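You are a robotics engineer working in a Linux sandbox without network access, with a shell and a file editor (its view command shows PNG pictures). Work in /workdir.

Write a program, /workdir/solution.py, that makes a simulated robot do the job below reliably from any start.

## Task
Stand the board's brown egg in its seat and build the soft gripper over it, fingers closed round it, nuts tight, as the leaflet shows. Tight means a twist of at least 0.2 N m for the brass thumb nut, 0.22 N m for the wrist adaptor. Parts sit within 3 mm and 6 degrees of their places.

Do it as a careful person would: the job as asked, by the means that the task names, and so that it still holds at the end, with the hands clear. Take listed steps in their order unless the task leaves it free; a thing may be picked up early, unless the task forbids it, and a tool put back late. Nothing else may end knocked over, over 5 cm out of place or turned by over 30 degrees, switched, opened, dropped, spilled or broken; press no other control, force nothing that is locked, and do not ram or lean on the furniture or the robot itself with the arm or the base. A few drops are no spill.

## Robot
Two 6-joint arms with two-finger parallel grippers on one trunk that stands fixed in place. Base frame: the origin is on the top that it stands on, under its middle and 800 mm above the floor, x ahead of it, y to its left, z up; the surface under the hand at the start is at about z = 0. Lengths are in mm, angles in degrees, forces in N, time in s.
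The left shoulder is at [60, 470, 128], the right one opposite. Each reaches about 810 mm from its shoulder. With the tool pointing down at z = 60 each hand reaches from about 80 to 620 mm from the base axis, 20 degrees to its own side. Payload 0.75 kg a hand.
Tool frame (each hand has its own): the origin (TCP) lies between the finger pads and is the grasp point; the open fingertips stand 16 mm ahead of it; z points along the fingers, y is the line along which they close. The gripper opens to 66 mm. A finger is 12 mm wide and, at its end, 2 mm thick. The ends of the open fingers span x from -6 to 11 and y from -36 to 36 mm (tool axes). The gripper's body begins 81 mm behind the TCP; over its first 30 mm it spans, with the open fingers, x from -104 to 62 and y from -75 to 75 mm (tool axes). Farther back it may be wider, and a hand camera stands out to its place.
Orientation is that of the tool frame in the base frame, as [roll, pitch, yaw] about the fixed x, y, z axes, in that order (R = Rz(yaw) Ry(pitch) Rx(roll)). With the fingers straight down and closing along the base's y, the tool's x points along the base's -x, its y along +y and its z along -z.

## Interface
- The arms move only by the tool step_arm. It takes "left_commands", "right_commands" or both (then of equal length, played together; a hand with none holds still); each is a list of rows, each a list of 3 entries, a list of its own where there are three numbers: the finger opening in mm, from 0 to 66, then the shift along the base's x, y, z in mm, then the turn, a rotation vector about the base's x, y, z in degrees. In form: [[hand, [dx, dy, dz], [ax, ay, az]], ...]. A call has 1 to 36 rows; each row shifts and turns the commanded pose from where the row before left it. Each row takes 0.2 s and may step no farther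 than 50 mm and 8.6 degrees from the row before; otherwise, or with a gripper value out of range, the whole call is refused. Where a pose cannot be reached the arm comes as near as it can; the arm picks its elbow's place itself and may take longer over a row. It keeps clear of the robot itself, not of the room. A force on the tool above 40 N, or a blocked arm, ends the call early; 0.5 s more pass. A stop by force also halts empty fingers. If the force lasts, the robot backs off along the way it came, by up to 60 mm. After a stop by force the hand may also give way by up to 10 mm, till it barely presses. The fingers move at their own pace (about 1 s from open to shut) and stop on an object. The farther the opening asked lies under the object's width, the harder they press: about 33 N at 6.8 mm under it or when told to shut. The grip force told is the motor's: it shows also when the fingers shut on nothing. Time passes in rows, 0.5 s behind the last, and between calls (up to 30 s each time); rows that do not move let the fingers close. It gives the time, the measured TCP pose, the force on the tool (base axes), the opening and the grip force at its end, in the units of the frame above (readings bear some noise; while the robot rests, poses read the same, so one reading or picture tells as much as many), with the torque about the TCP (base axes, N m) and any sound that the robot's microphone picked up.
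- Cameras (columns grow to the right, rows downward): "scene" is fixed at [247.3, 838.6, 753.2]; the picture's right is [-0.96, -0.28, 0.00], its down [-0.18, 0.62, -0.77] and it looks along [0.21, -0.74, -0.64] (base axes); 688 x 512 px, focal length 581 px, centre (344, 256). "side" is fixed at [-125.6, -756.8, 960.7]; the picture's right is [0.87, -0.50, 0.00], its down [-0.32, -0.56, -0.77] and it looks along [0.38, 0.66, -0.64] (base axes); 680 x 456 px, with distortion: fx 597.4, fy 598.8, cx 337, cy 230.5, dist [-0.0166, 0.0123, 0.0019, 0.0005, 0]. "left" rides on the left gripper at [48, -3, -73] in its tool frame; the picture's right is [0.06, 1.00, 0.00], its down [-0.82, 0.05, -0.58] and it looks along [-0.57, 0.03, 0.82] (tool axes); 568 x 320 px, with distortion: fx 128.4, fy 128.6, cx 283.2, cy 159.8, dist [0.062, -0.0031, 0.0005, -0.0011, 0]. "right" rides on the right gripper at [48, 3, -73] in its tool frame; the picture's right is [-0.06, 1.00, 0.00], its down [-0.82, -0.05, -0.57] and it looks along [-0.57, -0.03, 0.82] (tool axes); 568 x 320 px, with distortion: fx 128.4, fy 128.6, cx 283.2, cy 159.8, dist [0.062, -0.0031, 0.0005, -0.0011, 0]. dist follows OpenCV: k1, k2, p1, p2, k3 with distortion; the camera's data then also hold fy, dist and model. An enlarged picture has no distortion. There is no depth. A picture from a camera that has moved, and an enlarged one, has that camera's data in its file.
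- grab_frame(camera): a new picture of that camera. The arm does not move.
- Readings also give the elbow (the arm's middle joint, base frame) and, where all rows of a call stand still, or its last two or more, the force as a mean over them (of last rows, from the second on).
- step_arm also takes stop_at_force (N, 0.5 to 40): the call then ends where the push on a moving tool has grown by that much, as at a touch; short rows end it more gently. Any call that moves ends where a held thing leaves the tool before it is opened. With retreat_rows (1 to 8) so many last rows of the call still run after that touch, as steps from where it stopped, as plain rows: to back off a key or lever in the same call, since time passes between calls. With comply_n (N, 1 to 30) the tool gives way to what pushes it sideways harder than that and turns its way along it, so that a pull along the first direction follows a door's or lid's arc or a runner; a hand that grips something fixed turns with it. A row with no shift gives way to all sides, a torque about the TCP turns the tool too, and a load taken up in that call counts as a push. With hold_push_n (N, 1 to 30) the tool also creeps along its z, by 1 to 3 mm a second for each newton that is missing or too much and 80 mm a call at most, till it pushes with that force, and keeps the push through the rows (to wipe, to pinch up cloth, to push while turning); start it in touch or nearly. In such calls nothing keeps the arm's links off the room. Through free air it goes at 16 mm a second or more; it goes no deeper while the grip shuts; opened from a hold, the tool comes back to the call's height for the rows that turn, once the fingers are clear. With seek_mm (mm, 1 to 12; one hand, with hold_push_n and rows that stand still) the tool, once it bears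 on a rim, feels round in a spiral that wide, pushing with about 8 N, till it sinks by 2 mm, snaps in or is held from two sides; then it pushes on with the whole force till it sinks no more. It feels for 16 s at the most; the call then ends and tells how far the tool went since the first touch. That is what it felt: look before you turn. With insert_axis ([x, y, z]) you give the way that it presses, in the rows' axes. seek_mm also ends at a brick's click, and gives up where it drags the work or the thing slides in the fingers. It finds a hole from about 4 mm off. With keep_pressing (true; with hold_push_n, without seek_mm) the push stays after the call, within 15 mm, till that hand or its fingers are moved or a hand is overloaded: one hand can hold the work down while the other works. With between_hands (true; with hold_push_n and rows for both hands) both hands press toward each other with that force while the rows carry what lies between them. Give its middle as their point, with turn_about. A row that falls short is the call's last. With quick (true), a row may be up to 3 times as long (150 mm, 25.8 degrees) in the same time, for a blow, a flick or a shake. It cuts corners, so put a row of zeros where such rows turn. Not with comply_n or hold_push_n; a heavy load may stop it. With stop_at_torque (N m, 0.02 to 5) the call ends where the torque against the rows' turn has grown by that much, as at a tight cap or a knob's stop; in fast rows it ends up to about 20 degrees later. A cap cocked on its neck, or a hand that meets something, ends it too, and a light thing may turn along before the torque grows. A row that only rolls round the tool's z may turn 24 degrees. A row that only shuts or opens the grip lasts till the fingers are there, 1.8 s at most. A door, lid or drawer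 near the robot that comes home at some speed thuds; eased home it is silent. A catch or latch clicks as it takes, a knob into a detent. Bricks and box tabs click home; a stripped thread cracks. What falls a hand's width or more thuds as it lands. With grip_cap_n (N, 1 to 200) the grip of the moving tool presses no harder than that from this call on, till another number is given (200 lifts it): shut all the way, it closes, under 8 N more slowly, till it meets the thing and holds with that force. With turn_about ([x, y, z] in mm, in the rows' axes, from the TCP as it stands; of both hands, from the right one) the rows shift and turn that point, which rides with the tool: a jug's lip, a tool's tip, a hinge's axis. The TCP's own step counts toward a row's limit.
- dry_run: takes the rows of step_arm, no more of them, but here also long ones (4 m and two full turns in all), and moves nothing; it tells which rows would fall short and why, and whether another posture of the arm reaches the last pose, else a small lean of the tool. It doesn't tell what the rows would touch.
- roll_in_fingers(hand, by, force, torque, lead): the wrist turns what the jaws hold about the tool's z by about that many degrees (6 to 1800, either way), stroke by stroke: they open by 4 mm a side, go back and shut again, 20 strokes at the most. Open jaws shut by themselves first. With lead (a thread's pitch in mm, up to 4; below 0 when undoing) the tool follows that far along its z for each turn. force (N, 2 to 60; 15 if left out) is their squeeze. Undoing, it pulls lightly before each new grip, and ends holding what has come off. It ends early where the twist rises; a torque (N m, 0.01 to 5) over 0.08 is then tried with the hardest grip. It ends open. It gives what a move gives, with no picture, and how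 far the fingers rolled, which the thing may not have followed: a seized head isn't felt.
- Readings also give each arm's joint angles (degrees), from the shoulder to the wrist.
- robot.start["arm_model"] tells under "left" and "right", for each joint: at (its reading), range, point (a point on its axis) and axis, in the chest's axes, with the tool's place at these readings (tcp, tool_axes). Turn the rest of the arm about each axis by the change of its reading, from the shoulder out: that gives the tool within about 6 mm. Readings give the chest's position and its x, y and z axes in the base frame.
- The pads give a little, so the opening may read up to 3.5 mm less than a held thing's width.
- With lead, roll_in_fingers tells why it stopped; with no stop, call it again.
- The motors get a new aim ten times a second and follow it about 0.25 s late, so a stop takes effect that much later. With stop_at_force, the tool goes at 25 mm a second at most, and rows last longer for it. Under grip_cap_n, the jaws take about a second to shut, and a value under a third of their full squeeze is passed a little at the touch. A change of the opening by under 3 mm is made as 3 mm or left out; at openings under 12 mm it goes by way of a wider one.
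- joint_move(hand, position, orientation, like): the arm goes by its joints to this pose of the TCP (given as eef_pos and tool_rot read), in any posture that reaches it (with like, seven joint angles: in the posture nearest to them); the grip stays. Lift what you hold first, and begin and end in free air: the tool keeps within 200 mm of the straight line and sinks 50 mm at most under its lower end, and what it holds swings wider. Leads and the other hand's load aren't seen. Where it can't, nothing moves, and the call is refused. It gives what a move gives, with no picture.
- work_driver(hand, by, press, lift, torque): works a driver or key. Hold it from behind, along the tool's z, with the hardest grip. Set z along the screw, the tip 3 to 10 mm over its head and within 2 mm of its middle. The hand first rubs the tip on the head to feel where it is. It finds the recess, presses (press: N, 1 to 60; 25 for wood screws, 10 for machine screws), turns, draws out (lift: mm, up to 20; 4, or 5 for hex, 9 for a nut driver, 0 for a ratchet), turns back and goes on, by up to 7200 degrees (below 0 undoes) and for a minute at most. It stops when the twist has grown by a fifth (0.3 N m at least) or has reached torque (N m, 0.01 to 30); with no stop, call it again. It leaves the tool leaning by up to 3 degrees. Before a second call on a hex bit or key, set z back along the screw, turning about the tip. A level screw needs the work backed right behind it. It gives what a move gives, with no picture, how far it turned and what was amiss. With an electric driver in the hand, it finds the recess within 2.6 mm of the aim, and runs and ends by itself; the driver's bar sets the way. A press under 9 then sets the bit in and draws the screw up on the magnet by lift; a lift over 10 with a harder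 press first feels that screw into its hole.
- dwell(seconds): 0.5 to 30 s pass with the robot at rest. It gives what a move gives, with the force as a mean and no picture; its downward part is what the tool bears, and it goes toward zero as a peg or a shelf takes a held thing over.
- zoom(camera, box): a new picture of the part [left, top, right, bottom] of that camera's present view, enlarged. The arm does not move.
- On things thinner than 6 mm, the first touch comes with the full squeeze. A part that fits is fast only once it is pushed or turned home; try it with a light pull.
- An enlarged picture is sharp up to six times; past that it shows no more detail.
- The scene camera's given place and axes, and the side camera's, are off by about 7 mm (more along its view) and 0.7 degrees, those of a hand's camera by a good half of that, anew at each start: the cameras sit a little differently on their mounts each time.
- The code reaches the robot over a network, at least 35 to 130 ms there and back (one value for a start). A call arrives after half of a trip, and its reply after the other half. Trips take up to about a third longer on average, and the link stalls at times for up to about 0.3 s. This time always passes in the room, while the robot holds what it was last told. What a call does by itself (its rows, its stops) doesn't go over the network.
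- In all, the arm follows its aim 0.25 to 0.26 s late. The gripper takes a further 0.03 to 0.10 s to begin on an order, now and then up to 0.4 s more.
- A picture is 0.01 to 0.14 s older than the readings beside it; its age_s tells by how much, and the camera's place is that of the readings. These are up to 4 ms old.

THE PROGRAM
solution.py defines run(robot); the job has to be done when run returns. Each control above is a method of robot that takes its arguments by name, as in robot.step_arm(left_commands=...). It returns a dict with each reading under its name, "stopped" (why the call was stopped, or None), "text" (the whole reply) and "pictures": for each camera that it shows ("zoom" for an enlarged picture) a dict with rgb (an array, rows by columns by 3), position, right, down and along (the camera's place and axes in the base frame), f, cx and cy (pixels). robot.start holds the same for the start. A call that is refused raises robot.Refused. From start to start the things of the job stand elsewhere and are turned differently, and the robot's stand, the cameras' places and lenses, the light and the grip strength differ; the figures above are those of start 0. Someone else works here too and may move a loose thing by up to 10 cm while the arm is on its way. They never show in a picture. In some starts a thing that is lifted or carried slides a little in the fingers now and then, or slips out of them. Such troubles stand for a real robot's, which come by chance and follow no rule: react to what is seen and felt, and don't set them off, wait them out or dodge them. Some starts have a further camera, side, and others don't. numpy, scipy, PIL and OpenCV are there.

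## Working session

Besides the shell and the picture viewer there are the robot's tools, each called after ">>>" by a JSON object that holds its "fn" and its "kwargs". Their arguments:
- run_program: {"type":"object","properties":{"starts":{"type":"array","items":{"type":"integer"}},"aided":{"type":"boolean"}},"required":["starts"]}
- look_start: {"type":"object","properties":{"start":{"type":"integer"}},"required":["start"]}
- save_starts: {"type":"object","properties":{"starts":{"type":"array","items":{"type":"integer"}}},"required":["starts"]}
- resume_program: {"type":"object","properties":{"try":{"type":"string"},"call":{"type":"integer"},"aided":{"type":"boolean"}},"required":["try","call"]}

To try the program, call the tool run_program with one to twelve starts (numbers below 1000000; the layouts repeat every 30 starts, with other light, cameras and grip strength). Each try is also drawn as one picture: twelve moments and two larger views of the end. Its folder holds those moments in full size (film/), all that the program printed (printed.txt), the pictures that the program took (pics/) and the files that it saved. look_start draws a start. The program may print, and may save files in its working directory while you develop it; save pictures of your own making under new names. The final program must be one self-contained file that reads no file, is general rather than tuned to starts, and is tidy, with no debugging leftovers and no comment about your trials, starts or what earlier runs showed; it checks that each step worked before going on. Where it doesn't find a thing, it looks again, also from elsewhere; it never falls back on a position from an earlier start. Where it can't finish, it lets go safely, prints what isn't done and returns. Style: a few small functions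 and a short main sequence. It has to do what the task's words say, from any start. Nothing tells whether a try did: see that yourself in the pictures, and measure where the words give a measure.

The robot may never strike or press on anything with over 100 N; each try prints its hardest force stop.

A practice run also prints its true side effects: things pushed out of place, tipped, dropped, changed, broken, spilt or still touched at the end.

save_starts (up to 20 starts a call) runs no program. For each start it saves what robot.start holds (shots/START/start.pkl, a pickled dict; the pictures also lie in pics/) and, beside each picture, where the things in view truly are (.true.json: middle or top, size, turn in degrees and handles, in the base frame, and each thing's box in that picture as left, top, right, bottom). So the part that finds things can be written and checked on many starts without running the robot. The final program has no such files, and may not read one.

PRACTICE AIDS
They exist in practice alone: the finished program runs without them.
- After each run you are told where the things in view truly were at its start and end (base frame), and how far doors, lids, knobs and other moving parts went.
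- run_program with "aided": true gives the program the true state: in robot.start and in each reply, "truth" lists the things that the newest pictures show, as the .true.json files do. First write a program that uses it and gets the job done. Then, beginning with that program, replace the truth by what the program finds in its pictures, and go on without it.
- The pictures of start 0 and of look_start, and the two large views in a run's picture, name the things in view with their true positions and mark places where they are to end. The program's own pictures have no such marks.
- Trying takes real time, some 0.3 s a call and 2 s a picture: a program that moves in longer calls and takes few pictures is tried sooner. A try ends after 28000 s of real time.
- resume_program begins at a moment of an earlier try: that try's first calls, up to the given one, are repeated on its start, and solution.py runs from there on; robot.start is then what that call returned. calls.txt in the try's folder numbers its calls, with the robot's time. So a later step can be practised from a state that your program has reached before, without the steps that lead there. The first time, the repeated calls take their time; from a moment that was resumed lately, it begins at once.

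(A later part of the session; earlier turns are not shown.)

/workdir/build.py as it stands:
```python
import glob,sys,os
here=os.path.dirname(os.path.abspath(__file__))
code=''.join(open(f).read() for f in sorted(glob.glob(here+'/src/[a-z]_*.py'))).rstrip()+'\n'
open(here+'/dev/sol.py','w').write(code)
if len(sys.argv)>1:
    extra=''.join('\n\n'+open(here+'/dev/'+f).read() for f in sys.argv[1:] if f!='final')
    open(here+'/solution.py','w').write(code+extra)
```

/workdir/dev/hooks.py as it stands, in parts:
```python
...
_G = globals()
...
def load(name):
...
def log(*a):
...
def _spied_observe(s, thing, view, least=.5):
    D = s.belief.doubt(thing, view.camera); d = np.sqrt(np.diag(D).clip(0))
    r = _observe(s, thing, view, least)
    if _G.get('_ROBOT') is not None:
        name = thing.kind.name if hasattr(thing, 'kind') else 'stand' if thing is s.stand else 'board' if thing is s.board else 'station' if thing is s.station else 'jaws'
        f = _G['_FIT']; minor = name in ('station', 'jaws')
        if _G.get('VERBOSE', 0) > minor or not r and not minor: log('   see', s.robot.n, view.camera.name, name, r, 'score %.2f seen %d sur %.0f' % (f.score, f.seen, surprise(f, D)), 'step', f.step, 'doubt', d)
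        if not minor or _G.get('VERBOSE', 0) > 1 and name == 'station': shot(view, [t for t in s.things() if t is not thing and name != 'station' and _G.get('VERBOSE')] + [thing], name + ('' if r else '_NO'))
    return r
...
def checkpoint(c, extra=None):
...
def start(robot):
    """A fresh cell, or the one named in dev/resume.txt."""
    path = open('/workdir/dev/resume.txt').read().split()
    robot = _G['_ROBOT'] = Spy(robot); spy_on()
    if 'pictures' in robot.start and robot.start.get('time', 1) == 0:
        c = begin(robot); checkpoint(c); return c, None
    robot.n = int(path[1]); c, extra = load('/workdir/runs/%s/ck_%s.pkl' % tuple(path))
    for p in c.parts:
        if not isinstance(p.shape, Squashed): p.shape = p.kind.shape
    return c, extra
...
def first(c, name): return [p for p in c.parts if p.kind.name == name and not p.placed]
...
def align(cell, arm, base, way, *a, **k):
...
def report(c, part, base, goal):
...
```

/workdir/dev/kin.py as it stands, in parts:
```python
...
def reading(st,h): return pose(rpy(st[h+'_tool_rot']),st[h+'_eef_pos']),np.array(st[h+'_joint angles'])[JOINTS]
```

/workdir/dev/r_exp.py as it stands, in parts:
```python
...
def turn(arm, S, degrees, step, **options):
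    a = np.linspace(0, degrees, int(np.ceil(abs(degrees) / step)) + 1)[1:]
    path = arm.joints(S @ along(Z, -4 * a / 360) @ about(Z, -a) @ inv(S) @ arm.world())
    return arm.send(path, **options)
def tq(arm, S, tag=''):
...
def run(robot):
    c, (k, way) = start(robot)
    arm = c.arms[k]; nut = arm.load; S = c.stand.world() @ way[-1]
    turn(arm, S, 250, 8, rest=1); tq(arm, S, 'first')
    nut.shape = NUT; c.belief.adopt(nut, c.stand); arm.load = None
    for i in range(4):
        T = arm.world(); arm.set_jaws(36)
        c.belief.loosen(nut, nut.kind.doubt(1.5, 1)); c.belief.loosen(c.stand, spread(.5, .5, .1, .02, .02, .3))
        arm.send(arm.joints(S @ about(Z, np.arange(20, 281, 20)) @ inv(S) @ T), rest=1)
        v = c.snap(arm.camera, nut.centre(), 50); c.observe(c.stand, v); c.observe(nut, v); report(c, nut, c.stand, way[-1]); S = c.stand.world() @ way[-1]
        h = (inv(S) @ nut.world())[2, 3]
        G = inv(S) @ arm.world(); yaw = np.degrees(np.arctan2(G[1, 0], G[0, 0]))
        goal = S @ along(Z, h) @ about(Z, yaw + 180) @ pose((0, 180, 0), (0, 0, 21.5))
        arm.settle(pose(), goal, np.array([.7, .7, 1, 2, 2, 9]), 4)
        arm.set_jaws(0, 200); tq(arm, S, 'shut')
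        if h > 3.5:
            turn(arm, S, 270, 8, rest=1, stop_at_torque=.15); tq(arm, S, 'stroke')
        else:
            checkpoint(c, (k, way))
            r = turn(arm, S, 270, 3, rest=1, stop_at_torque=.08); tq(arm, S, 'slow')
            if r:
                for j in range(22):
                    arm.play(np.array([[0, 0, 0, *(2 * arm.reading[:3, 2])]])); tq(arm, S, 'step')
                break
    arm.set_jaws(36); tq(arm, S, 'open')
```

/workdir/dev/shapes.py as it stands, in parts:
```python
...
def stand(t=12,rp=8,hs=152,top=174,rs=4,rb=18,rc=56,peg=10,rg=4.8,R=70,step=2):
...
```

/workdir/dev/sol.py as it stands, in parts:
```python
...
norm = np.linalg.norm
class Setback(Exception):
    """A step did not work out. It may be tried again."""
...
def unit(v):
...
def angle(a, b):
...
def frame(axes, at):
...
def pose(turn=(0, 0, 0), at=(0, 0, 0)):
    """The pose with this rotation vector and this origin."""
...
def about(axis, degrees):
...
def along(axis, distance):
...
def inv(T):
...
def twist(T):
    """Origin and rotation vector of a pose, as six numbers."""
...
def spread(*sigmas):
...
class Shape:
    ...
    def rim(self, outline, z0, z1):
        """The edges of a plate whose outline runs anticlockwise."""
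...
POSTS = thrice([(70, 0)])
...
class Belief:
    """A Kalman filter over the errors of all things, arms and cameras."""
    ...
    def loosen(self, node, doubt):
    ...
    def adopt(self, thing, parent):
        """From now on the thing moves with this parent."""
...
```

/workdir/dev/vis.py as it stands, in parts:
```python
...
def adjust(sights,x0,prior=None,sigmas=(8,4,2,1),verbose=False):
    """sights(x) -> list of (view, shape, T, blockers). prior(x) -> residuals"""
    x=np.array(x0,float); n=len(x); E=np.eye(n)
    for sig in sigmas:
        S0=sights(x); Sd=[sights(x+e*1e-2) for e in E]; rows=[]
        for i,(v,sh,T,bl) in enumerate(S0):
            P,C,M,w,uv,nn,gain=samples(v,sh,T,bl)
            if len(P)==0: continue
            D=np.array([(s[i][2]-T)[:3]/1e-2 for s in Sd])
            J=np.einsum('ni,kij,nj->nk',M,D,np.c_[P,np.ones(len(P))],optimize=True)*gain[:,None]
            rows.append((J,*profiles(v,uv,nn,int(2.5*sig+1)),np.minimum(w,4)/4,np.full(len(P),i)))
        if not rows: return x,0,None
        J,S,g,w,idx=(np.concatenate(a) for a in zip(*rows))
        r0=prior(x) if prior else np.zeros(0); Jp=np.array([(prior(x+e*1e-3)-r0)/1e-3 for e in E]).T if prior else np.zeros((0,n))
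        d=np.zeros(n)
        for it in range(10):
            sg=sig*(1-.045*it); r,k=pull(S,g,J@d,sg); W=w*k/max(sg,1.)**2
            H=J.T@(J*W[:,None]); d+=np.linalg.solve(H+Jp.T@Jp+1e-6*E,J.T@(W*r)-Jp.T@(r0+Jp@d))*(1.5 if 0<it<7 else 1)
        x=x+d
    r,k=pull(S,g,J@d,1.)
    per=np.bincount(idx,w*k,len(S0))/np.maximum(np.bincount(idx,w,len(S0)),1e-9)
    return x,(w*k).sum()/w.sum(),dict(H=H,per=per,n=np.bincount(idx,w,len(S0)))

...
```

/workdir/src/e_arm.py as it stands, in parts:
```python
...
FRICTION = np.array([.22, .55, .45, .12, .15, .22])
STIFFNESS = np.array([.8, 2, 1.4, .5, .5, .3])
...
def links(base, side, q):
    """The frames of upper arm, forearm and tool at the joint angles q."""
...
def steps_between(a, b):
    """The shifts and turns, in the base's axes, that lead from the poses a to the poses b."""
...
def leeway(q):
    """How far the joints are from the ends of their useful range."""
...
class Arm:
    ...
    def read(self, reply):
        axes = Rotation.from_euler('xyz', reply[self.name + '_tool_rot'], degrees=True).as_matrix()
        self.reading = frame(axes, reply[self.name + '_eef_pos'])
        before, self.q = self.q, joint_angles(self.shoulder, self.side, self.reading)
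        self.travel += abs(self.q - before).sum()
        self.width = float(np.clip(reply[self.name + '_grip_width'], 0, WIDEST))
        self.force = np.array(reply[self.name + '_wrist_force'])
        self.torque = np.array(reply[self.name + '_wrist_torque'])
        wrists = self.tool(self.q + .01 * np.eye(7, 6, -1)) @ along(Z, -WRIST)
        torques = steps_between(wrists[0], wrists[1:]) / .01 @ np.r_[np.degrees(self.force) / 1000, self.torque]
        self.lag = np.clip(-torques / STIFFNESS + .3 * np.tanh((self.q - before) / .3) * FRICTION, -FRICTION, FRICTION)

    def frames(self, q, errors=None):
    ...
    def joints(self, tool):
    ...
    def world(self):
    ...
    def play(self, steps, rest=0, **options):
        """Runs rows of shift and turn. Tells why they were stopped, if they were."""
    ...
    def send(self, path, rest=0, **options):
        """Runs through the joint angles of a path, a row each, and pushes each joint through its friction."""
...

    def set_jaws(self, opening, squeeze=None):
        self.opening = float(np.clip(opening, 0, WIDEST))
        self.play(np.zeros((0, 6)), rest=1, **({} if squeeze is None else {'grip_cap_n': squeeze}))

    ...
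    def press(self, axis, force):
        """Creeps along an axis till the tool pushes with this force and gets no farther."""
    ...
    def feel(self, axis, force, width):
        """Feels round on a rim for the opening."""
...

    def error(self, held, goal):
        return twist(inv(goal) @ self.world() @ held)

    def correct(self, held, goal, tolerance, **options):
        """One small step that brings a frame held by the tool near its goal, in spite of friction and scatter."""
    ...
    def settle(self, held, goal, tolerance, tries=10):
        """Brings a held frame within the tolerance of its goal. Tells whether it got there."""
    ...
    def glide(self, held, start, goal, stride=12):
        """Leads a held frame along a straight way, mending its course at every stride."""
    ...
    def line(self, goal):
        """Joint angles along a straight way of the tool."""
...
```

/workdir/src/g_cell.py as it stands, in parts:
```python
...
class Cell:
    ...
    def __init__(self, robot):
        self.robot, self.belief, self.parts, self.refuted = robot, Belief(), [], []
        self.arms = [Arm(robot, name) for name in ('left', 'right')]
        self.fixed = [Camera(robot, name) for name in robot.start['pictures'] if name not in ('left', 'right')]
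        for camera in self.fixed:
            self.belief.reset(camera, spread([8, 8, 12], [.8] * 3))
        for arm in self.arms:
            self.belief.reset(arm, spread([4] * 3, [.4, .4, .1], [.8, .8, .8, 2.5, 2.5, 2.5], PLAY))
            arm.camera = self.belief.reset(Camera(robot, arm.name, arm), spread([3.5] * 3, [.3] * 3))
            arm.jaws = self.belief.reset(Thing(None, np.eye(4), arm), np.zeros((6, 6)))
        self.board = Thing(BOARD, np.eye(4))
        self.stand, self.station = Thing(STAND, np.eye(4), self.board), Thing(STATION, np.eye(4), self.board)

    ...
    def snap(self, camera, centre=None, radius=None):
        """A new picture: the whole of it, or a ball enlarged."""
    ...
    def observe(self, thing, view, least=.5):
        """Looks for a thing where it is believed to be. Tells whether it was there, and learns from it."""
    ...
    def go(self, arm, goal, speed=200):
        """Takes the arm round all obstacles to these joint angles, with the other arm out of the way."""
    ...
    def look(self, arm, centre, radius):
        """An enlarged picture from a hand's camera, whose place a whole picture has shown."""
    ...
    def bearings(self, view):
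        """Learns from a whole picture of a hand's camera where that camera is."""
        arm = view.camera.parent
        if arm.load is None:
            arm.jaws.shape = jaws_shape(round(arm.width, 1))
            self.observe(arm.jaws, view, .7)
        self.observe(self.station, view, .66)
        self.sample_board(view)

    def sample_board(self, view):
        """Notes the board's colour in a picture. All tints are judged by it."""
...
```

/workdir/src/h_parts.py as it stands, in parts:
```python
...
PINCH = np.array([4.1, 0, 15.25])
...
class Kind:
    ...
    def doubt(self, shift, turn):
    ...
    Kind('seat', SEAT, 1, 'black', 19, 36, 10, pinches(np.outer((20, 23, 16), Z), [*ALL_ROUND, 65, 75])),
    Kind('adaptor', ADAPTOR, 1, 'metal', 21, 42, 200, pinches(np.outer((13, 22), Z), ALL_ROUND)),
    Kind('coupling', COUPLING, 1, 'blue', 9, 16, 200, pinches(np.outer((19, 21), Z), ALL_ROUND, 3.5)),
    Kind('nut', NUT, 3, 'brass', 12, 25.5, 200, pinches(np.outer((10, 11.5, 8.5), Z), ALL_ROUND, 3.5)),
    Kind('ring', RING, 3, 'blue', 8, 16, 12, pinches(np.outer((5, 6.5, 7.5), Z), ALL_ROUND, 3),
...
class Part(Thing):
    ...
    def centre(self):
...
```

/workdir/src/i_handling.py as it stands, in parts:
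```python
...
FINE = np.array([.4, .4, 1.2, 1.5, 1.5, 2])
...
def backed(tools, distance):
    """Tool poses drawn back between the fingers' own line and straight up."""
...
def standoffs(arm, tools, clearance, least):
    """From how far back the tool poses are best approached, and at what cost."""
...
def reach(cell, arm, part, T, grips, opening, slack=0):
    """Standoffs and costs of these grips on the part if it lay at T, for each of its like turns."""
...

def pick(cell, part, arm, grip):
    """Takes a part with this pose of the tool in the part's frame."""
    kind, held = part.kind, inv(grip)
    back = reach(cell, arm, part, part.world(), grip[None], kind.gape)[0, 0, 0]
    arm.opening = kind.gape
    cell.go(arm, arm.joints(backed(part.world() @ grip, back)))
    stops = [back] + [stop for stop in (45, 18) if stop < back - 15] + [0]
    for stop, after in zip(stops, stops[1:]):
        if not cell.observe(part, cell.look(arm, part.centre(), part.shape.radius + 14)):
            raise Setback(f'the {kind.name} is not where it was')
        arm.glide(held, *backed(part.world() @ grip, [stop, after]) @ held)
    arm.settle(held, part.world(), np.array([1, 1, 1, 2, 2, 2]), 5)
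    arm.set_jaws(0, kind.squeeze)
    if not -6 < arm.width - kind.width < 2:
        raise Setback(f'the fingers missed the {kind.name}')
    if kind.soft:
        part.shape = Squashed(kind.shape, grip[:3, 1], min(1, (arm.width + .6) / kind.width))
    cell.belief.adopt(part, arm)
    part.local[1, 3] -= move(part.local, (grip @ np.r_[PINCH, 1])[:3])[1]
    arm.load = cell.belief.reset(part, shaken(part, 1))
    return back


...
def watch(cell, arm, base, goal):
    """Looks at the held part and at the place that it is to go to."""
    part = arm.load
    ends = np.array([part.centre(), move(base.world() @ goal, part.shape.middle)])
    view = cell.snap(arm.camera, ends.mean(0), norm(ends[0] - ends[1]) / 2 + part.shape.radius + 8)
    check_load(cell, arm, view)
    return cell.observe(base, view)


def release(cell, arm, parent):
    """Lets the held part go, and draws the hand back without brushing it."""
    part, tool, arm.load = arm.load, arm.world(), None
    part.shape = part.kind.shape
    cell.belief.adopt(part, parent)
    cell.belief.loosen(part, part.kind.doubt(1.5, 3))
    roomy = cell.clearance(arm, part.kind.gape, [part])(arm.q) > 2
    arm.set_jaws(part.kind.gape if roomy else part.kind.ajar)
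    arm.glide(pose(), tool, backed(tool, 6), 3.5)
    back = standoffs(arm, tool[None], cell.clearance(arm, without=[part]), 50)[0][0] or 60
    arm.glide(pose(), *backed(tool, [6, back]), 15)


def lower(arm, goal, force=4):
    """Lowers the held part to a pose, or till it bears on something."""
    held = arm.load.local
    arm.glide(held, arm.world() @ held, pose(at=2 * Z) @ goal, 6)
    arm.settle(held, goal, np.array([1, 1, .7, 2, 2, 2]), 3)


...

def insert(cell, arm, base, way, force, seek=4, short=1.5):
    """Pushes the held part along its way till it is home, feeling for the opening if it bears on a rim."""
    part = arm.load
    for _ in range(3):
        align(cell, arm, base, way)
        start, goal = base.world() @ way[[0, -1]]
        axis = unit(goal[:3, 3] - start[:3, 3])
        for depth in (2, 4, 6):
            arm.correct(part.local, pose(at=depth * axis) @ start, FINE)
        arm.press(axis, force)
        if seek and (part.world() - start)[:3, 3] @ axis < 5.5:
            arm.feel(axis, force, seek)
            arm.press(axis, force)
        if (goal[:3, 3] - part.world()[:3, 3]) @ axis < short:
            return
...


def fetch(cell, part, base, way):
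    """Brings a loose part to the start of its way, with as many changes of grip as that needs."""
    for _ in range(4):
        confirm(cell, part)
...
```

>>> {"fn": "resume_program", "kwargs": {"try": "030_start16", "call": 251}}

```text
start 16: the program ran to its end; ended at 384 s after 42 calls; force stops 0; side effects: none; picture: runs/033_start16/film.png
truly, at the start (base frame, mm): egg seat middle [258.0, 254.0, 37.0], turned 134.0 degrees; test egg middle [217.0, 111.0, 51.0], turned -9.0 degrees; gripper palm middle [398.0, 250.0, 52.0], turned -90.0 degrees; bellows finger middle [407.0, -94.0, 109.0], turned 0.0 degrees; seal ring middle [463.0, -95.0, 23.0], turned -53.0 degrees; bellows finger middle [407.0, -150.0, 109.0], turned 0.0 degrees; seal ring middle [154.0, -240.0, 7.0], turned 41.0 degrees; bellows finger middle [407.0, -206.0, 109.0], turned 0.0 degrees; seal ring middle [357.0, -219.0, 28.0], turned -179.0 degrees; air manifold middle [212.0, -110.0, 29.0], turned -5.0 degrees; brass thumb nut middle [196.0, 343.0, 30.0], turned -177.0 degrees; brass thumb nut middle [445.0, 94.0, 30.0], turned -130.0 degrees; brass thumb nut middle [430.0, -24.0, 30.0], turned -4.0 degrees; wrist adaptor middle [254.0, -203.0, 45.0], turned -31.0 degrees; inlet coupling middle [379.0, 348.0, 31.0], turned -110.0 degrees; trial stand middle [326.0, 50.0, 110.0], turned -90.0 degrees
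truly, at the end (base frame, mm): egg seat middle [311.0, 49.0, 49.0], turned -17.0 degrees; test egg middle [311.0, 49.0, 83.0], turned -84.0 degrees; gripper palm middle [304.0, 38.0, 203.0], turned 150.0 degrees; bellows finger middle [407.0, -95.0, 109.0], turned 0.0 degrees; seal ring middle [466.0, -100.0, 21.0], turned -102.0 degrees; bellows finger middle [407.0, -151.0, 109.0], turned 0.0 degrees; seal ring middle [154.0, -240.0, 7.0], turned 41.0 degrees; bellows finger middle [407.0, -207.0, 109.0], turned 0.0 degrees; seal ring middle [357.0, -220.0, 28.0], turned -179.0 degrees; air manifold middle [213.0, -111.0, 29.0], turned -5.0 degrees; brass thumb nut middle [559.0, 248.0, 27.0], turned -162.0 degrees; brass thumb nut middle [445.0, 93.0, 30.0], turned -130.0 degrees; brass thumb nut middle [430.0, -25.0, 30.0], turned -4.0 degrees; wrist adaptor middle [254.0, -204.0, 45.0], turned -31.0 degrees; inlet coupling middle [350.0, 367.0, 21.0], turned -61.0 degrees; trial stand middle [326.0, 49.0, 110.0], turned -90.0 degrees
```

```bash
cd /workdir; grep -v jaws runs/033_start16/log.txt | cut -c1-230
```

```text
first 252 q6 -149.8 at [ 0.3 -4.7 33.5] Tz 0.08 Ttool -0.07 F [-1.8  3.7 -0.2] w 24.2 g 29.9 None []
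   see 256 left stand True score 0.81 seen 41 sur 1 step [-0.5 -0.2 -0.2 -0.   0.1 -0. ] doubt [1.1 1.2 0.9 0.2 0.1 0.3]
   see 256 left nut False score 0.24 seen 127 sur 22 step [ 1.6 -4.5  5.9  0.2  0.7  0. ] doubt [1.6 1.6 1.8 1.2 1.1 0.4]
  REPORT nut [ 1.2 -5.6 13.3] tilt 3.4 turn [ -4.   -0.2 110.2] doubt [1.5 1.6 1.7 1.2 1.1 0.2]
shut 261 q6 131.2 at [ 0.7  0.6 35.3] Tz 0.08 Ttool -0.07 F [ 1.9 -4.8  0.8] w 0.0 g 21.7 None []
stroke 262 q6 -139.2 at [ 0.1 -1.1 30.4] Tz 0.10 Ttool -0.09 F [-0.6  1.6  1.1] w 0.0 g 21.4 None []
   see 266 left stand True score 0.81 seen 32 sur 0 step [-0.4  0.2 -0.1  0.   0.   0. ] doubt [1.2 1.2 0.9 0.2 0.1 0.4]
   see 266 left nut False score 0.26 seen 124 sur 15 step [ 6.7 -4.2  2.3 -0.6  0.5  0.1] doubt [2.2 2.2 2.3 1.6 1.5 0.4]
  REPORT nut [ 1.2 -5.6 13.3] tilt 3.4 turn [ -4.   -0.2 110.2] doubt [2.1 2.2 2.3 1.6 1.5 0.2]
shut 271 q6 141.5 at [-0.8  0.  35.6] Tz 0.00 Ttool 0.00 F [ 1.1 -3.2  1.4] w 0.0 g 23.6 None []
stroke 272 q6 -129.6 at [ 1.4 -0.4 32.6] Tz 0.10 Ttool -0.10 F [-3.1  6.9 -3.6] w 0.0 g 23.7 None []
   see 276 left stand True score 0.83 seen 27 sur 0 step [-0.4  0.2 -0.1  0.   0.   0.1] doubt [1.2 1.3 0.9 0.2 0.1 0.5]
   see 276 left nut False score 0.23 seen 122 sur 9 step [-5.3 -1.4  5.6  0.8 -0.4 -0. ] doubt [2.6 2.7 2.8 1.9 1.8 0.5]
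  REPORT nut [ 1.2 -5.6 13.3] tilt 3.4 turn [ -4.   -0.2 110.2] doubt [2.6 2.6 2.7 1.9 1.8 0.2]
shut 281 q6 151.9 at [-1.6  0.4 35. ] Tz 0.00 Ttool 0.00 F [ 1.1 -2.9  2.1] w 0.0 g 23.5 None []
stroke 282 q6 -119.3 at [-0.1 -1.5 31.7] Tz 0.07 Ttool -0.07 F [-4.1  6.8 -4.2] w 0.0 g 23.6 None []
   see 286 left stand True score 0.87 seen 18 sur 2 step [-0.2  1.1 -0.3  0.1  0.1 -0.3] doubt [1.3 1.3 0.9 0.2 0.1 0.5]
   see 286 left nut False score 0.40 seen 130 sur 10 step [ 1.5 -1.3  7.6 -1.8  3.5  0. ] doubt [3.1 3.1 3.2 2.1 2.1 0.5]
  REPORT nut [ 1.2 -5.6 13.3] tilt 3.4 turn [ -4.   -0.2 110.2] doubt [3.  3.  3.1 2.1 2.1 0.2]
shut 291 q6 161.3 at [ 0.9 -0.7 34.2] Tz 0.07 Ttool -0.08 F [-1.   0.8 -3.2] w 0.0 g 23.8 None []
stroke 292 q6 -108.2 at [-2.3 -0.6 30. ] Tz 0.10 Ttool -0.09 F [ 4.2 -6.3  5.4] w 0.0 g 23.6 None []
open 293 q6 -108.5 at [-1.1 -0.2 29.4] Tz 0.04 Ttool -0.04 F [ 3.1 -2.4  2.3] w 36.0 g 0.0 None []
```

```bash
cd /workdir; python3 - <<'E'
p='src/e_arm.py'; s=open(p).read()
s=s.replace('''    def error(self''','''    def bearing(self, axis):
        """The force with which the tool bears on something along an axis, beyond the joints' friction."""
        rates = self.joints(pose(at=axis) @ self.world()) - self.q
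        return -self.force @ axis - 1000 * np.radians(abs(rates)) @ (FRICTION * STIFFNESS)

    def error(self''')
open(p,'w').write(s)
p='src/i_handling.py'; s=open(p).read()
a=s.index("def insert(");b=s.index("def fetch(")
s=s[:a]+'''def enter(arm, start, axis, depth=5.5):
    """Feeds the held part forward from a pose, keeping it on its line. Tells whether it got that deep."""
    for _ in range(14):
        offset = (arm.load.world() - start)[:3, 3]
        sunk = offset @ axis
        if sunk > depth:
            return True
        stride = .3 if norm(offset - sunk * axis) > .6 and 1 < sunk < depth - 1.5 else 1.8
        stride = np.clip((3 - arm.bearing(axis)) / 2.5, -1, stride)
        arm.correct(arm.load.local, pose(at=(sunk + stride) * axis) @ start, FINE)
    return False


def insert(cell, arm, base, way, force, seek=3, short=1.5):
    """Pushes the held part along its way till it is home, feeling for the opening if it bears on a rim."""
    part = arm.load
    for _ in range(3):
        align(cell, arm, base, way)
        start, goal = base.world() @ way[[0, -1]]
        axis = unit(goal[:3, 3] - start[:3, 3])
        if not enter(arm, start, axis) and seek:
            arm.feel(axis, force, seek)
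        arm.press(axis, force)
        if (goal - part.world())[:3, 3] @ axis < short:
            return
        arm.glide(part.local, part.world(), start, 5)
    raise Setback(f'the {part.kind.name} does not go home')


'''+s[b:]
open(p,'w').write(s)
p='dev/hooks.py'; s=open(p).read()
s+='''
_enter = enter
def enter(arm, start, axis, *a, **k):
    c0 = arm.correct; trail = []
    def spy(*a, **k):
        r = c0(*a, **k); e = twist(inv(start) @ arm.load.world()); trail.append('%.1f,%.1f,%.1f|%.0f' % (*e[:3], arm.bearing(axis))); return r
    arm.correct = spy
    try: r = _enter(arm, start, axis, *a, **k)
    finally: del arm.correct
    log('    enter', r, '  '.join(trail)); return r
'''
open(p,'w').write(s)
p='dev/r_exp.py'; s=open(p).read()
s=s.replace("-4 * a / 360","-1.25 * a / 360").replace("    turn(arm, S, 250, 8, rest=1); tq(arm, S, 'first')","    GOAL = S\n    enter(arm, c.stand.world() @ way[0], -Z); arm.press(-Z, 2); tq(arm, S, 'in'); checkpoint(c, (k, way))\n    turn(arm, S, 250, 8, rest=1); tq(arm, S, 'first')").replace("range(4):","range(10):").replace("h > 3.5","h > 1.2").replace("np.arange(20, 281, 20)","np.arange(10, 271, 10)")
open(p,'w').write(s)
E
python3 build.py hooks.py r_exp.py
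```

```text
(no output)
```

>>> {"fn": "resume_program", "kwargs": {"try": "030_start16", "call": 251}}

```text
start 16: the program ran to its end; ended at 527 s after 109 calls; force stops 0; side effects: none; picture: runs/034_start16/film.png
truly, at the start (base frame, mm): egg seat middle [258.0, 254.0, 37.0], turned 134.0 degrees; test egg middle [217.0, 111.0, 51.0], turned -9.0 degrees; gripper palm middle [398.0, 250.0, 52.0], turned -90.0 degrees; bellows finger middle [407.0, -94.0, 109.0], turned 0.0 degrees; seal ring middle [463.0, -95.0, 23.0], turned -53.0 degrees; bellows finger middle [407.0, -150.0, 109.0], turned 0.0 degrees; seal ring middle [154.0, -240.0, 7.0], turned 41.0 degrees; bellows finger middle [407.0, -206.0, 109.0], turned 0.0 degrees; seal ring middle [357.0, -219.0, 28.0], turned -179.0 degrees; air manifold middle [212.0, -110.0, 29.0], turned -5.0 degrees; brass thumb nut middle [196.0, 343.0, 30.0], turned -177.0 degrees; brass thumb nut middle [445.0, 94.0, 30.0], turned -130.0 degrees; brass thumb nut middle [430.0, -24.0, 30.0], turned -4.0 degrees; wrist adaptor middle [254.0, -203.0, 45.0], turned -31.0 degrees; inlet coupling middle [379.0, 348.0, 31.0], turned -110.0 degrees; trial stand middle [326.0, 50.0, 110.0], turned -90.0 degrees
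truly, at the end (base frame, mm): egg seat middle [313.0, 51.0, 49.0], turned -20.0 degrees; test egg middle [313.0, 51.0, 83.0], turned -86.0 degrees; gripper palm middle [305.0, 41.0, 203.0], turned 147.0 degrees; bellows finger middle [408.0, -96.0, 109.0], turned 0.0 degrees; seal ring middle [468.0, -100.0, 21.0], turned -103.0 degrees; bellows finger middle [408.0, -152.0, 109.0], turned 0.0 degrees; seal ring middle [154.0, -240.0, 7.0], turned 41.0 degrees; bellows finger middle [408.0, -208.0, 109.0], turned 0.0 degrees; seal ring middle [358.0, -221.0, 28.0], turned -179.0 degrees; air manifold middle [214.0, -112.0, 29.0], turned -5.0 degrees; brass thumb nut middle [281.0, 114.0, 190.0], turned -79.0 degrees; brass thumb nut middle [447.0, 92.0, 30.0], turned -130.0 degrees; brass thumb nut middle [431.0, -26.0, 30.0], turned -4.0 degrees; wrist adaptor middle [255.0, -205.0, 45.0], turned -31.0 degrees; inlet coupling middle [351.0, 366.0, 21.0], turned -61.0 degrees; trial stand middle [329.0, 50.0, 110.0], turned -93.0 degrees
```

```bash
cd /workdir; grep -v "jaws\|see" runs/034_start16/log.txt | cut -c1-230
```

```text
    enter True -1.4,0.4,-4.6|2  0.7,-0.3,-4.7|1  0.7,-0.3,-4.7|-1  0.4,-0.4,-4.7|-1  0.6,-0.1,-5.4|-4  -0.2,0.0,-5.5|-3  -0.4,-0.2,-6.8|0
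    press 259 2 {} went [-0.2  0.5 -3.7] err  F [ 3.8 -4.1  9.3] mean [2.41, -2.53, 5.71] w 24.2 t 1.7 
    press 260 2 {} went [-0.  -0.1 -0. ] err  F [ 3.1 -4.3  7.7] mean [2.36, -2.17, 5.11] w 24.2 t 1.8 
in 260 q6 101.8 at [ 0.2 -0.2 26.7] Tz -0.03 Ttool 0.05 F [ 3.1 -4.3  7.7] w 24.2 g 29.2 None []
CHECKPOINT 260
first 261 q6 -148.7 at [-0.5  0.2 26.1] Tz 0.15 Ttool -0.13 F [-0.1 -1.2  3.9] w 24.4 g 29.9 None []
  REPORT nut [0.3 0.  6.1] tilt 1.5 turn [ -1.2  -1.2 110.7] doubt [0.7 0.3 1.1 0.8 0.7 0.2]
shut 270 q6 120.7 at [ 0.  -0.9 27.6] Tz 0.09 Ttool -0.10 F [-1.  -2.   0.8] w 24.2 g 29.6 None []
stroke 271 q6 -148.9 at [ 0.5 -3.1 28.1] Tz 0.12 Ttool -0.11 F [-3.2  3.5  0.1] w 24.2 g 30.0 None []
  REPORT nut [ 0.5 -0.3  6.3] tilt 1.3 turn [  0.1  -1.6 110.7] doubt [0.8 0.4 1.2 0.8 0.8 0.2]
shut 280 q6 121.1 at [ 0.1 -0.9 27.4] Tz 0.01 Ttool -0.02 F [-1.5  4.2  0.5] w 24.4 g 29.9 None []
stroke 281 q6 -148.3 at [-0.2 -4.3 28.5] Tz 0.12 Ttool -0.11 F [ 1.5 -1.8  1.1] w 24.4 g 30.5 None []
  REPORT nut [ 0.4 -0.6  5.7] tilt 1.0 turn [  1.1  -0.6 110.7] doubt [0.9 0.4 1.2 0.8 0.8 0.2]
shut 290 q6 121.7 at [ 1.1 -1.3 27.3] Tz -0.05 Ttool 0.05 F [-1.4  4.2 -1.7] w 24.8 g 30.3 None []
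stroke 291 q6 -146.5 at [ 0.9 -1.  27.3] Tz 0.08 Ttool -0.08 F [ 6.7 -9.2  0.3] w 25.0 g 30.1 None []
  REPORT nut [0.3 0.  5. ] tilt 1.3 turn [  1.1  -1.  110.7] doubt [0.8 0.4 1.2 0.8 0.8 0.2]
shut 299 q6 121.9 at [ 0.3 -0.1 26.7] Tz 0.06 Ttool -0.06 F [-1.5  1.3 -0.7] w 25.0 g 29.4 None []
stroke 300 q6 -147.2 at [-0.4 -1.2 26.5] Tz 0.08 Ttool -0.08 F [ 2.6 -4.9  3.9] w 25.1 g 29.8 None []
  REPORT nut [-0.1  0.2  3.9] tilt 1.1 turn [  1.3  -0.5 110.7] doubt [0.8 0.4 1.2 0.8 0.8 0.2]
shut 306 q6 122.3 at [ 0.3  0.6 25.8] Tz -0.07 Ttool 0.08 F [0.1 0.6 0.4] w 24.8 g 29.9 None []
stroke 307 q6 -147.2 at [-1.  -1.1 24.8] Tz 0.09 Ttool -0.08 F [ 2.2 -3.5  5.6] w 25.0 g 30.0 None []
  REPORT nut [-0.   0.4  2.7] tilt 1.4 turn [  0.9  -1.3 110.7] doubt [0.8 0.4 1.2 0.8 0.8 0.2]
shut 315 q6 122.2 at [ 0.2 -0.2 23.7] Tz 0.06 Ttool -0.07 F [ 0.6 -2.1  0.6] w 24.8 g 30.2 None []
stroke 316 q6 -147.2 at [-0.3 -1.1 23.2] Tz 0.09 Ttool -0.09 F [-5.   8.6  0.4] w 24.5 g 30.0 None []
  REPORT nut [0.2 0.1 1.2] tilt 1.6 turn [  1.5  -1.  110.7] doubt [0.8 0.4 1.2 0.8 0.8 0.2]
shut 324 q6 123.4 at [-0.7  0.4 23.1] Tz 0.08 Ttool -0.07 F [ 0.5 -1.5  2.7] w 24.4 g 29.4 None []
CHECKPOINT 324
slow 327 q6 -146.5 at [-1.5 -1.7 23.2] Tz 0.11 Ttool -0.08 F [ 0.3 -0.2  0.2] w 24.4 g 30.1 None []
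  REPORT nut [-0.4  0.3  0.7] tilt 1.3 turn [  1.5  -0.5 110.7] doubt [0.8 0.4 1.2 0.8 0.8 0.2]
shut 336 q6 124.0 at [-0.7  0.5 21.8] Tz 0.07 Ttool -0.07 F [ 1.1 -4.5 -0.3] w 24.2 g 29.7 None []
CHECKPOINT 336
   send 337 left 90 rows from [ 58.7  12.   79.1  -1.9  90.  124. ] to [  58.3   12.1   79.2   -1.4   90.  -146.4] miss [  0.1  -0.6   0.7   0.1  -0.7 233. ] F [0.1 1.2 0.7] stopped in row 13 (left hand): the torque grew by the am
slow 337 q6 86.6 at [ 0.3  0.7 21.6] Tz -0.26 Ttool 0.26 F [0.1 1.2 0.7] w 24.2 g 29.5 stopped in row 13 (left hand): the torque grew by the amount asked; the commanded pose is now the measured one []
step 338 q6 85.9 at [ 0.3  0.8 21.6] Tz 0.33 Ttool -0.33 F [-1.9  1.  -0.7] w 24.2 g 29.7 None []
step 339 q6 84.0 at [ 0.4  0.8 21.6] Tz 0.39 Ttool -0.39 F [-1.1  0.2  0.6] w 24.2 g 30.0 None []
step 340 q6 82.0 at [ 0.4  0.8 21.6] Tz 0.39 Ttool -0.39 F [-1.5  1.6  0.3] w 24.2 g 29.8 None []
step 341 q6 80.0 at [ 0.4  1.  21.5] Tz 0.37 Ttool -0.37 F [ 1.1 -2.9  4.3] w 24.2 g 30.1 None []
step 342 q6 78.0 at [ 0.4  1.  21.5] Tz 0.44 Ttool -0.44 F [-1.3 -0.2  0.4] w 24.2 g 30.0 None []
step 343 q6 76.1 at [ 0.5  1.2 21.5] Tz 0.40 Ttool -0.40 F [-2.   1.5  0. ] w 24.2 g 30.3 None []
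step 344 q6 73.8 at [ 0.5  1.6 21.5] Tz 0.42 Ttool -0.42 F [-2.2  1.6  0.6] w 24.4 g 30.2 None []
step 345 q6 72.0 at [ 0.6  1.8 21.6] Tz 0.41 Ttool -0.41 F [ 0.7 -2.7  5. ] w 24.5 g 29.9 None []
step 346 q6 69.7 at [ 0.8  2.  21.4] Tz 0.18 Ttool -0.18 F [ 0.5 -2.4  4.5] w 24.4 g 30.5 None []
step 347 q6 67.3 at [ 1.1  2.4 21.4] Tz 0.18 Ttool -0.18 F [ 0.5 -1.1  4.1] w 24.2 g 29.9 None []
step 348 q6 65.3 at [ 1.1  3.  21.5] Tz 0.16 Ttool -0.16 F [-1.3 -0.6  1.6] w 24.0 g 29.9 None []
step 349 q6 63.2 at [ 1.3  3.2 21.5] Tz 0.21 Ttool -0.21 F [-1.3  0.6  3.6] w 23.8 g 30.3 None []
step 350 q6 61.4 at [ 1.4  3.3 21.4] Tz 0.25 Ttool -0.25 F [-1.2 -0.2  3.3] w 23.8 g 30.1 None []
step 351 q6 59.6 at [ 1.6  3.5 21.4] Tz 0.32 Ttool -0.32 F [-2.6  2.9  2.3] w 23.6 g 30.2 None []
step 352 q6 57.2 at [ 1.7  3.9 21.6] Tz 0.33 Ttool -0.33 F [-3.9  3.4  1. ] w 23.5 g 30.1 None []
step 353 q6 55.8 at [ 1.8  4.  21.6] Tz 0.36 Ttool -0.36 F [-2.8  1.8  2.8] w 23.6 g 30.1 None []
step 354 q6 53.6 at [ 2.   4.1 21.6] Tz 0.31 Ttool -0.31 F [-4.5  3.9  1.4] w 23.4 g 30.3 None []
step 355 q6 51.3 at [ 2.6  4.3 21.6] Tz 0.29 Ttool -0.29 F [-3.8  3.1  1.7] w 23.2 g 30.3 None []
step 356 q6 49.3 at [ 2.5  4.3 21.6] Tz 0.32 Ttool -0.32 F [-2.   1.   2.3] w 23.2 g 30.5 None []
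step 357 q6 47.0 at [ 3.1  4.3 21.6] Tz 0.06 Ttool -0.06 F [-4.1  4.6  0.4] w 22.6 g 30.1 None []
step 358 q6 45.1 at [ 3.2  4.4 21.8] Tz 0.07 Ttool -0.07 F [-2.7  1.8  4.6] w 22.1 g 29.9 None []
step 359 q6 42.9 at [ 3.4  4.2 21.9] Tz 0.16 Ttool -0.16 F [-4.   2.   4.2] w 21.7 g 30.3 None []
open 360 q6 42.8 at [ 0.2  3.3 22. ] Tz 0.06 Ttool -0.06 F [-0.4 -0.6  1.5] w 35.8 g 0.1 None []
```

```bash
cd /workdir; python3 - <<'E'
p='src/e_arm.py'; s=open(p).read()
s=s.replace('''        self.lag = np.clip(-torques / STIFFNESS + .3 * np.tanh((self.q - before) / .3) * FRICTION, -FRICTION, FRICTION)
''','''        self.strain = -torques / STIFFNESS
        self.lag = np.clip(self.strain + .3 * np.tanh((self.q - before) / .3) * FRICTION, -FRICTION, FRICTION)
''')
s=s.replace('''    def set_jaws(''','''    def steer(self, path, **options):
        """Like send, for a tool that is held by something. It eases off the force that has built up."""
        path = np.r_[[self.q], path]
        lags = np.r_[[self.strain], FRICTION * np.tanh(np.diff(path, axis=0) / .15)]
        aims = links(self.shoulder, self.side, path + lags)[2]
        return self.play(steps_between(aims[:-1], aims[1:]), **options)

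    def set_jaws(''')
open(p,'w').write(s)

p='src/g_cell.py'; s=open(p).read()
s=s.replace('''        self.observe(self.station, view, .66)
        self.sample_board(view)
''','''        self.observe(self.board if self.begun else self.station, view, .66)
        self.review(view)
        self.sample_board(view)

    def review(self, view):
        """Learns from a picture where the stand and the large parts on it are. Tells whether any was seen."""
        large = [part for part in self.parts if part.placed and part.kind.tint == 'white' and part.kind.count == 1]
        return any([self.observe(thing, view, .6) for thing in [self.stand] * self.begun + large])

    def jolt(self, scale=1):
        """Allows for the stand and the board having been pushed a little."""
        self.belief.loosen(self.board, spread(.3, .3, .2, .02, .02, .04) * scale ** 2)
        self.belief.loosen(self.stand, spread(.5, .5, .05, .03, .03, .4) * scale ** 2)
''')
s=s.replace("self.robot, self.belief, self.parts, self.refuted = robot, Belief(), [], []","self.robot, self.belief, self.parts, self.refuted, self.begun = robot, Belief(), [], [], False")
open(p,'w').write(s)

p='src/i_handling.py'; s=open(p).read()
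a=s.index("def pick(");b=s.index("    if kind.soft:")
s=s[:a]+'''def approach(cell, part, arm, grip):
    """Brings the open fingers round a part, at this pose of the tool in the part's frame."""
    back = reach(cell, arm, part, part.world(), grip[None], part.kind.gape)[0, 0, 0] or 50
    arm.opening = part.kind.gape
    cell.go(arm, arm.joints(backed(part.world() @ grip, back)))
    stops = [back] + [stop for stop in (45, 18) if stop < back - 15] + [0]
    for stop, after in zip(stops, stops[1:]):
        if not cell.observe(part, cell.look(arm, part.centre(), part.shape.radius + 14)):
            raise Setback(f'the {part.kind.name} is not where it was')
        arm.glide(inv(grip), *backed(part.world() @ grip, [stop, after]) @ inv(grip))
    return back


def pinch(part, arm, grip):
    arm.settle(inv(grip), part.world(), np.array([1, 1, 1, 2, 2, 2]), 5)
    arm.set_jaws(0, part.kind.squeeze)
    if not -6 < arm.width - part.kind.width < 2:
        raise Setback(f'the fingers missed the {part.kind.name}')


def pick(cell, part, arm, grip):
    """Takes hold of a part. Tells how far to draw back with it."""
    kind, back = part.kind, approach(cell, part, arm, grip)
    pinch(part, arm, grip)
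'''+s[b:]
s=s.replace("    return cell.observe(base, view)\n","    return cell.review(view) | (base is not cell.stand and cell.observe(base, view))\n")
a=s.index("def release(");b=s.index("def lower(")
s=s[:a]+'''def let_go(cell, arm, part):
    """Opens the fingers, and draws them back without brushing the part."""
    tool = arm.world()
    roomy = cell.clearance(arm, part.kind.gape, [part])(arm.q) > 2
    arm.set_jaws(part.kind.gape if roomy else part.kind.ajar)
    arm.glide(pose(), tool, backed(tool, 6), 3.5)
    back = standoffs(arm, tool[None], cell.clearance(arm, without=[part]), 50)[0][0] or 60
    arm.glide(pose(), *backed(tool, [6, back]), 15)


def release(cell, arm, parent):
    """Leaves the held part on a thing."""
    part, arm.load = arm.load, None
    part.shape = part.kind.shape
    cell.belief.adopt(part, parent)
    cell.belief.loosen(part, part.kind.doubt(1.5, 3))
    cell.jolt()
    let_go(cell, arm, part)


'''+s[b:]
s=s.replace('''def fetch(''','''def best_stroke(cell, arm, part):
    """The worth of the best clockwise stroke of a hand on a threaded part, its first grip and its angle."""
    clearance, options = cell.clearance(arm, part.kind.gape, [part]), []
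    for lean in (0, -10, 10, -17, 17, -24, 24, -32, 32, -40, 40):
        grip = pose((0, 180 - lean, 0), (part.shape.points[:, 2].max() * .46) * Z) @ pose(at=(not lean) * 2 * X - PINCH)
        grips = about(Z, -np.arange(0, 720, 7.5)) @ grip
        q = arm.joints(part.world() @ grips)
        good = (leeway(q) > 3) & (clearance(q) > 3) & (abs(q - np.roll(q, 1, 0)).max(1) < 25)
        run = 0
        for k in range(len(q)):
            run = min(run + 1, 41) * good[k]
            options.append(((run - 1) / (1 + (lean / 17) ** 2), grips[min(k, k + 1 - run)], 7.5 * (run - 1)))
    return max(options, key=lambda option: option[0])


def wind(arm, axis, degrees, step, **options):
    """Turns the hand clockwise about the z axis of a frame, pressing lightly."""
    angles = np.linspace(0, degrees, round(degrees / step) + 1)[1:]
    path = arm.joints(axis @ about(Z, -angles) @ inv(axis) @ arm.world())
    return arm.steer(path, hold_push_n=1.5, insert_axis=(-Z).tolist(), **options)


def tighten(arm, axis, torque):
    """Turns on in small steps till the twist is high enough. Tells whether it got so."""
    for _ in range(10):
        path = arm.joints(axis @ about(Z, [-2]) @ inv(axis) @ arm.world())
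        arm.send(path)
        if -arm.torque @ arm.reading[:3, 2] > torque:
            return True
    return False


def screw(cell, part, base, goal):
    """Runs a threaded part down to its place and tightens it."""
    (_, grip, stroke), arm = max([(best_stroke(cell, arm, part), arm) for arm in cell.arms], key=lambda o: o[0][0])
    approach(cell, part, arm, grip)
    for _ in range(int(4500 / stroke)):
        pinch(part, arm, grip)
        axis, turned = base.world() @ goal, 0
        while turned < stroke:
            stopped = wind(arm, axis, min(45, stroke - turned), 7.5, stop_at_torque=.12)
            turned += 45
            if stopped and tighten(arm, axis, .33):
                return let_go(cell, arm, part)
        arm.set_jaws(part.kind.gape)
        part.local = part.local @ along(Z, -1.1 * stroke / 360)
        cell.belief.loosen(part, spread(.1, .1, .4, .2, .2, 0))
        cell.jolt(.6)
        back = twist(inv(part.world() @ grip) @ arm.world())
        arm.send(arm.joints(part.world() @ about(Z, -np.arange(stroke - 7.5, -1, -7.5)) @ grip))
        view = cell.snap(arm.camera, part.centre(), 50)
        cell.review(view)
        if not cell.observe(part, view):
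            raise Setback(f'the {part.kind.name} has come off')
    raise Setback(f'the {part.kind.name} does not get tight')


def fetch(''')
open(p,'w').write(s)
p='dev/hooks.py'; s=open(p).read()
s+='''
_wind, _tighten, _best = wind, tighten, best_stroke
_TRAIL = []
def _tq(arm, S):
    e = (inv(S) @ arm.world() @ pose(at=PINCH))[:3, 3]
    return '[%.1f,%.1f,%.1f F%.0f,%.0f,%.0f T%.2f/%.2f w%.1f]' % (*e, *arm.force, -arm.torque @ arm.reading[:3, 2], arm.torque[2], arm.width)
def wind(arm, axis, *a, **k):
    r = _wind(arm, axis, *a, **k); log('    wind', arm.robot.n, 't %.0f' % arm.robot.time, _tq(arm, axis), (r or '')[17:70]); return r
def tighten(arm, axis, *a, **k):
    s0 = arm.send; trail = []
    def spy(*a, **k):
        r = s0(*a, **k); trail.append(_tq(arm, axis)); return r
    arm.send = spy
    try: r = _tighten(arm, axis, *a, **k)
    finally: del arm.send
    log('    tighten', arm.robot.n, r, ' '.join(trail)); return r
def best_stroke(cell, arm, part):
    r = _best(cell, arm, part); log('    stroke', arm.name, 'worth %.1f lean %.0f angle %.0f' % (r[0], angle(r[1][:3, 2], -Z), r[2])); return r
'''
s=s.replace("    for p in c.parts:\n        if not isinstance","    c.begun = True\n    for a in c.arms: a.strain = getattr(a, 'strain', a.lag)\n    for p in c.parts:\n        if not isinstance")
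s=s.replace("        if not minor or _G.get('VERBOSE', 0) > 1 and name == 'station':","        if not minor and (name not in ('stand', 'board') or not r) or _G.get('VERBOSE', 0) > 1 and name == 'station':")
open(p,'w').write(s)
p='src/h_parts.py'; s=open(p).read()
s=s.replace("'brass', 12, 25.5, 200,","'brass', 12, 25.5, 32,").replace("'metal', 21, 42, 200,","'metal', 21, 42, 22,")
open(p,'w').write(s)
E
cat > dev/r_exp.py <<'E'
VERBOSE = 1
def run(robot):
    c, _ = start(robot)
    for post in POSTS:
        nut = first(c, 'nut')[0]
        goal = pose(at=(*post, 160))
        arm, way = fetch(c, nut, c.stand, goal @ along(Z, [17, 6.5]))
        insert(c, arm, c.stand, way, 2)
        release(c, arm, c.stand)
        checkpoint(c, c.parts.index(nut))
        screw(c, nut, c.stand, goal)
        c.observe(nut, c.look(arm, nut.centre(), 40)); report(c, nut, c.stand, goal)
        nut.placed = True
        checkpoint(c)
E
echo "029_start16 204" > dev/resume.txt; python3 build.py hooks.py r_exp.py
```

```text
(no output)
```

>>> {"fn": "resume_program", "kwargs": {"try": "029_start16", "call": 204}}

```text
start 16: the program crashed; ended at 307 s after 58 calls; force stops 0; side effects: none; picture: runs/035_start16/film.png
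truly, at the start (base frame, mm): egg seat middle [258.0, 254.0, 37.0], turned 134.0 degrees; test egg middle [217.0, 111.0, 51.0], turned -9.0 degrees; gripper palm middle [398.0, 250.0, 52.0], turned -90.0 degrees; bellows finger middle [407.0, -94.0, 109.0], turned 0.0 degrees; seal ring middle [463.0, -95.0, 23.0], turned -53.0 degrees; bellows finger middle [407.0, -150.0, 109.0], turned 0.0 degrees; seal ring middle [154.0, -240.0, 7.0], turned 41.0 degrees; bellows finger middle [407.0, -206.0, 109.0], turned 0.0 degrees; seal ring middle [357.0, -219.0, 28.0], turned -179.0 degrees; air manifold middle [212.0, -110.0, 29.0], turned -5.0 degrees; brass thumb nut middle [196.0, 343.0, 30.0], turned -177.0 degrees; brass thumb nut middle [445.0, 94.0, 30.0], turned -130.0 degrees; brass thumb nut middle [430.0, -24.0, 30.0], turned -4.0 degrees; wrist adaptor middle [254.0, -203.0, 45.0], turned -31.0 degrees; inlet coupling middle [379.0, 348.0, 31.0], turned -110.0 degrees; trial stand middle [326.0, 50.0, 110.0], turned -90.0 degrees
truly, at the end (base frame, mm): egg seat middle [311.0, 50.0, 49.0], turned -17.0 degrees; test egg middle [311.0, 50.0, 83.0], turned -83.0 degrees; gripper palm middle [304.0, 39.0, 203.0], turned 150.0 degrees; bellows finger middle [407.0, -94.0, 109.0], turned 0.0 degrees; seal ring middle [462.0, -95.0, 23.0], turned -55.0 degrees; bellows finger middle [407.0, -150.0, 109.0], turned 0.0 degrees; seal ring middle [154.0, -240.0, 7.0], turned 41.0 degrees; bellows finger middle [407.0, -206.0, 109.0], turned 0.0 degrees; seal ring middle [357.0, -219.0, 28.0], turned -179.0 degrees; air manifold middle [213.0, -110.0, 29.0], turned -5.0 degrees; brass thumb nut middle [381.0, 50.0, 197.0], turned 32.0 degrees; brass thumb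 nut middle [445.0, 94.0, 30.0], turned -130.0 degrees; brass thumb nut middle [430.0, -24.0, 30.0], turned -4.0 degrees; wrist adaptor middle [254.0, -203.0, 45.0], turned -31.0 degrees; inlet coupling middle [350.0, 367.0, 21.0], turned -61.0 degrees; trial stand middle [327.0, 50.0, 110.0], turned -90.0 degrees
Traceback (most recent call last):
  File "solution.py", line 1900, in run
    screw(c, nut, c.stand, goal)
    ~~~~~^^^^^^^^^^^^^^^^^^^^^^^
  File "solution.py", line 1655, in screw
    approach(cell, part, arm, grip)
    ~~~~~~~~^^^^^^^^^^^^^^^^^^^^^^^
  File "solution.py", line 1478, in approach
    cell.go(arm, arm.joints(backed(part.world() @ grip, back)))
    ~~~~~~~^^^^^^^^^^^^^^^^^^^^^^^^^^^^^^^^^^^^^^^^^^^^^^^^^^^^
  File "solution.py", line 1134, in go
    raise Setback(f'the {arm.name} arm did not get through')
SOL.Setback: the left arm did not get through
```

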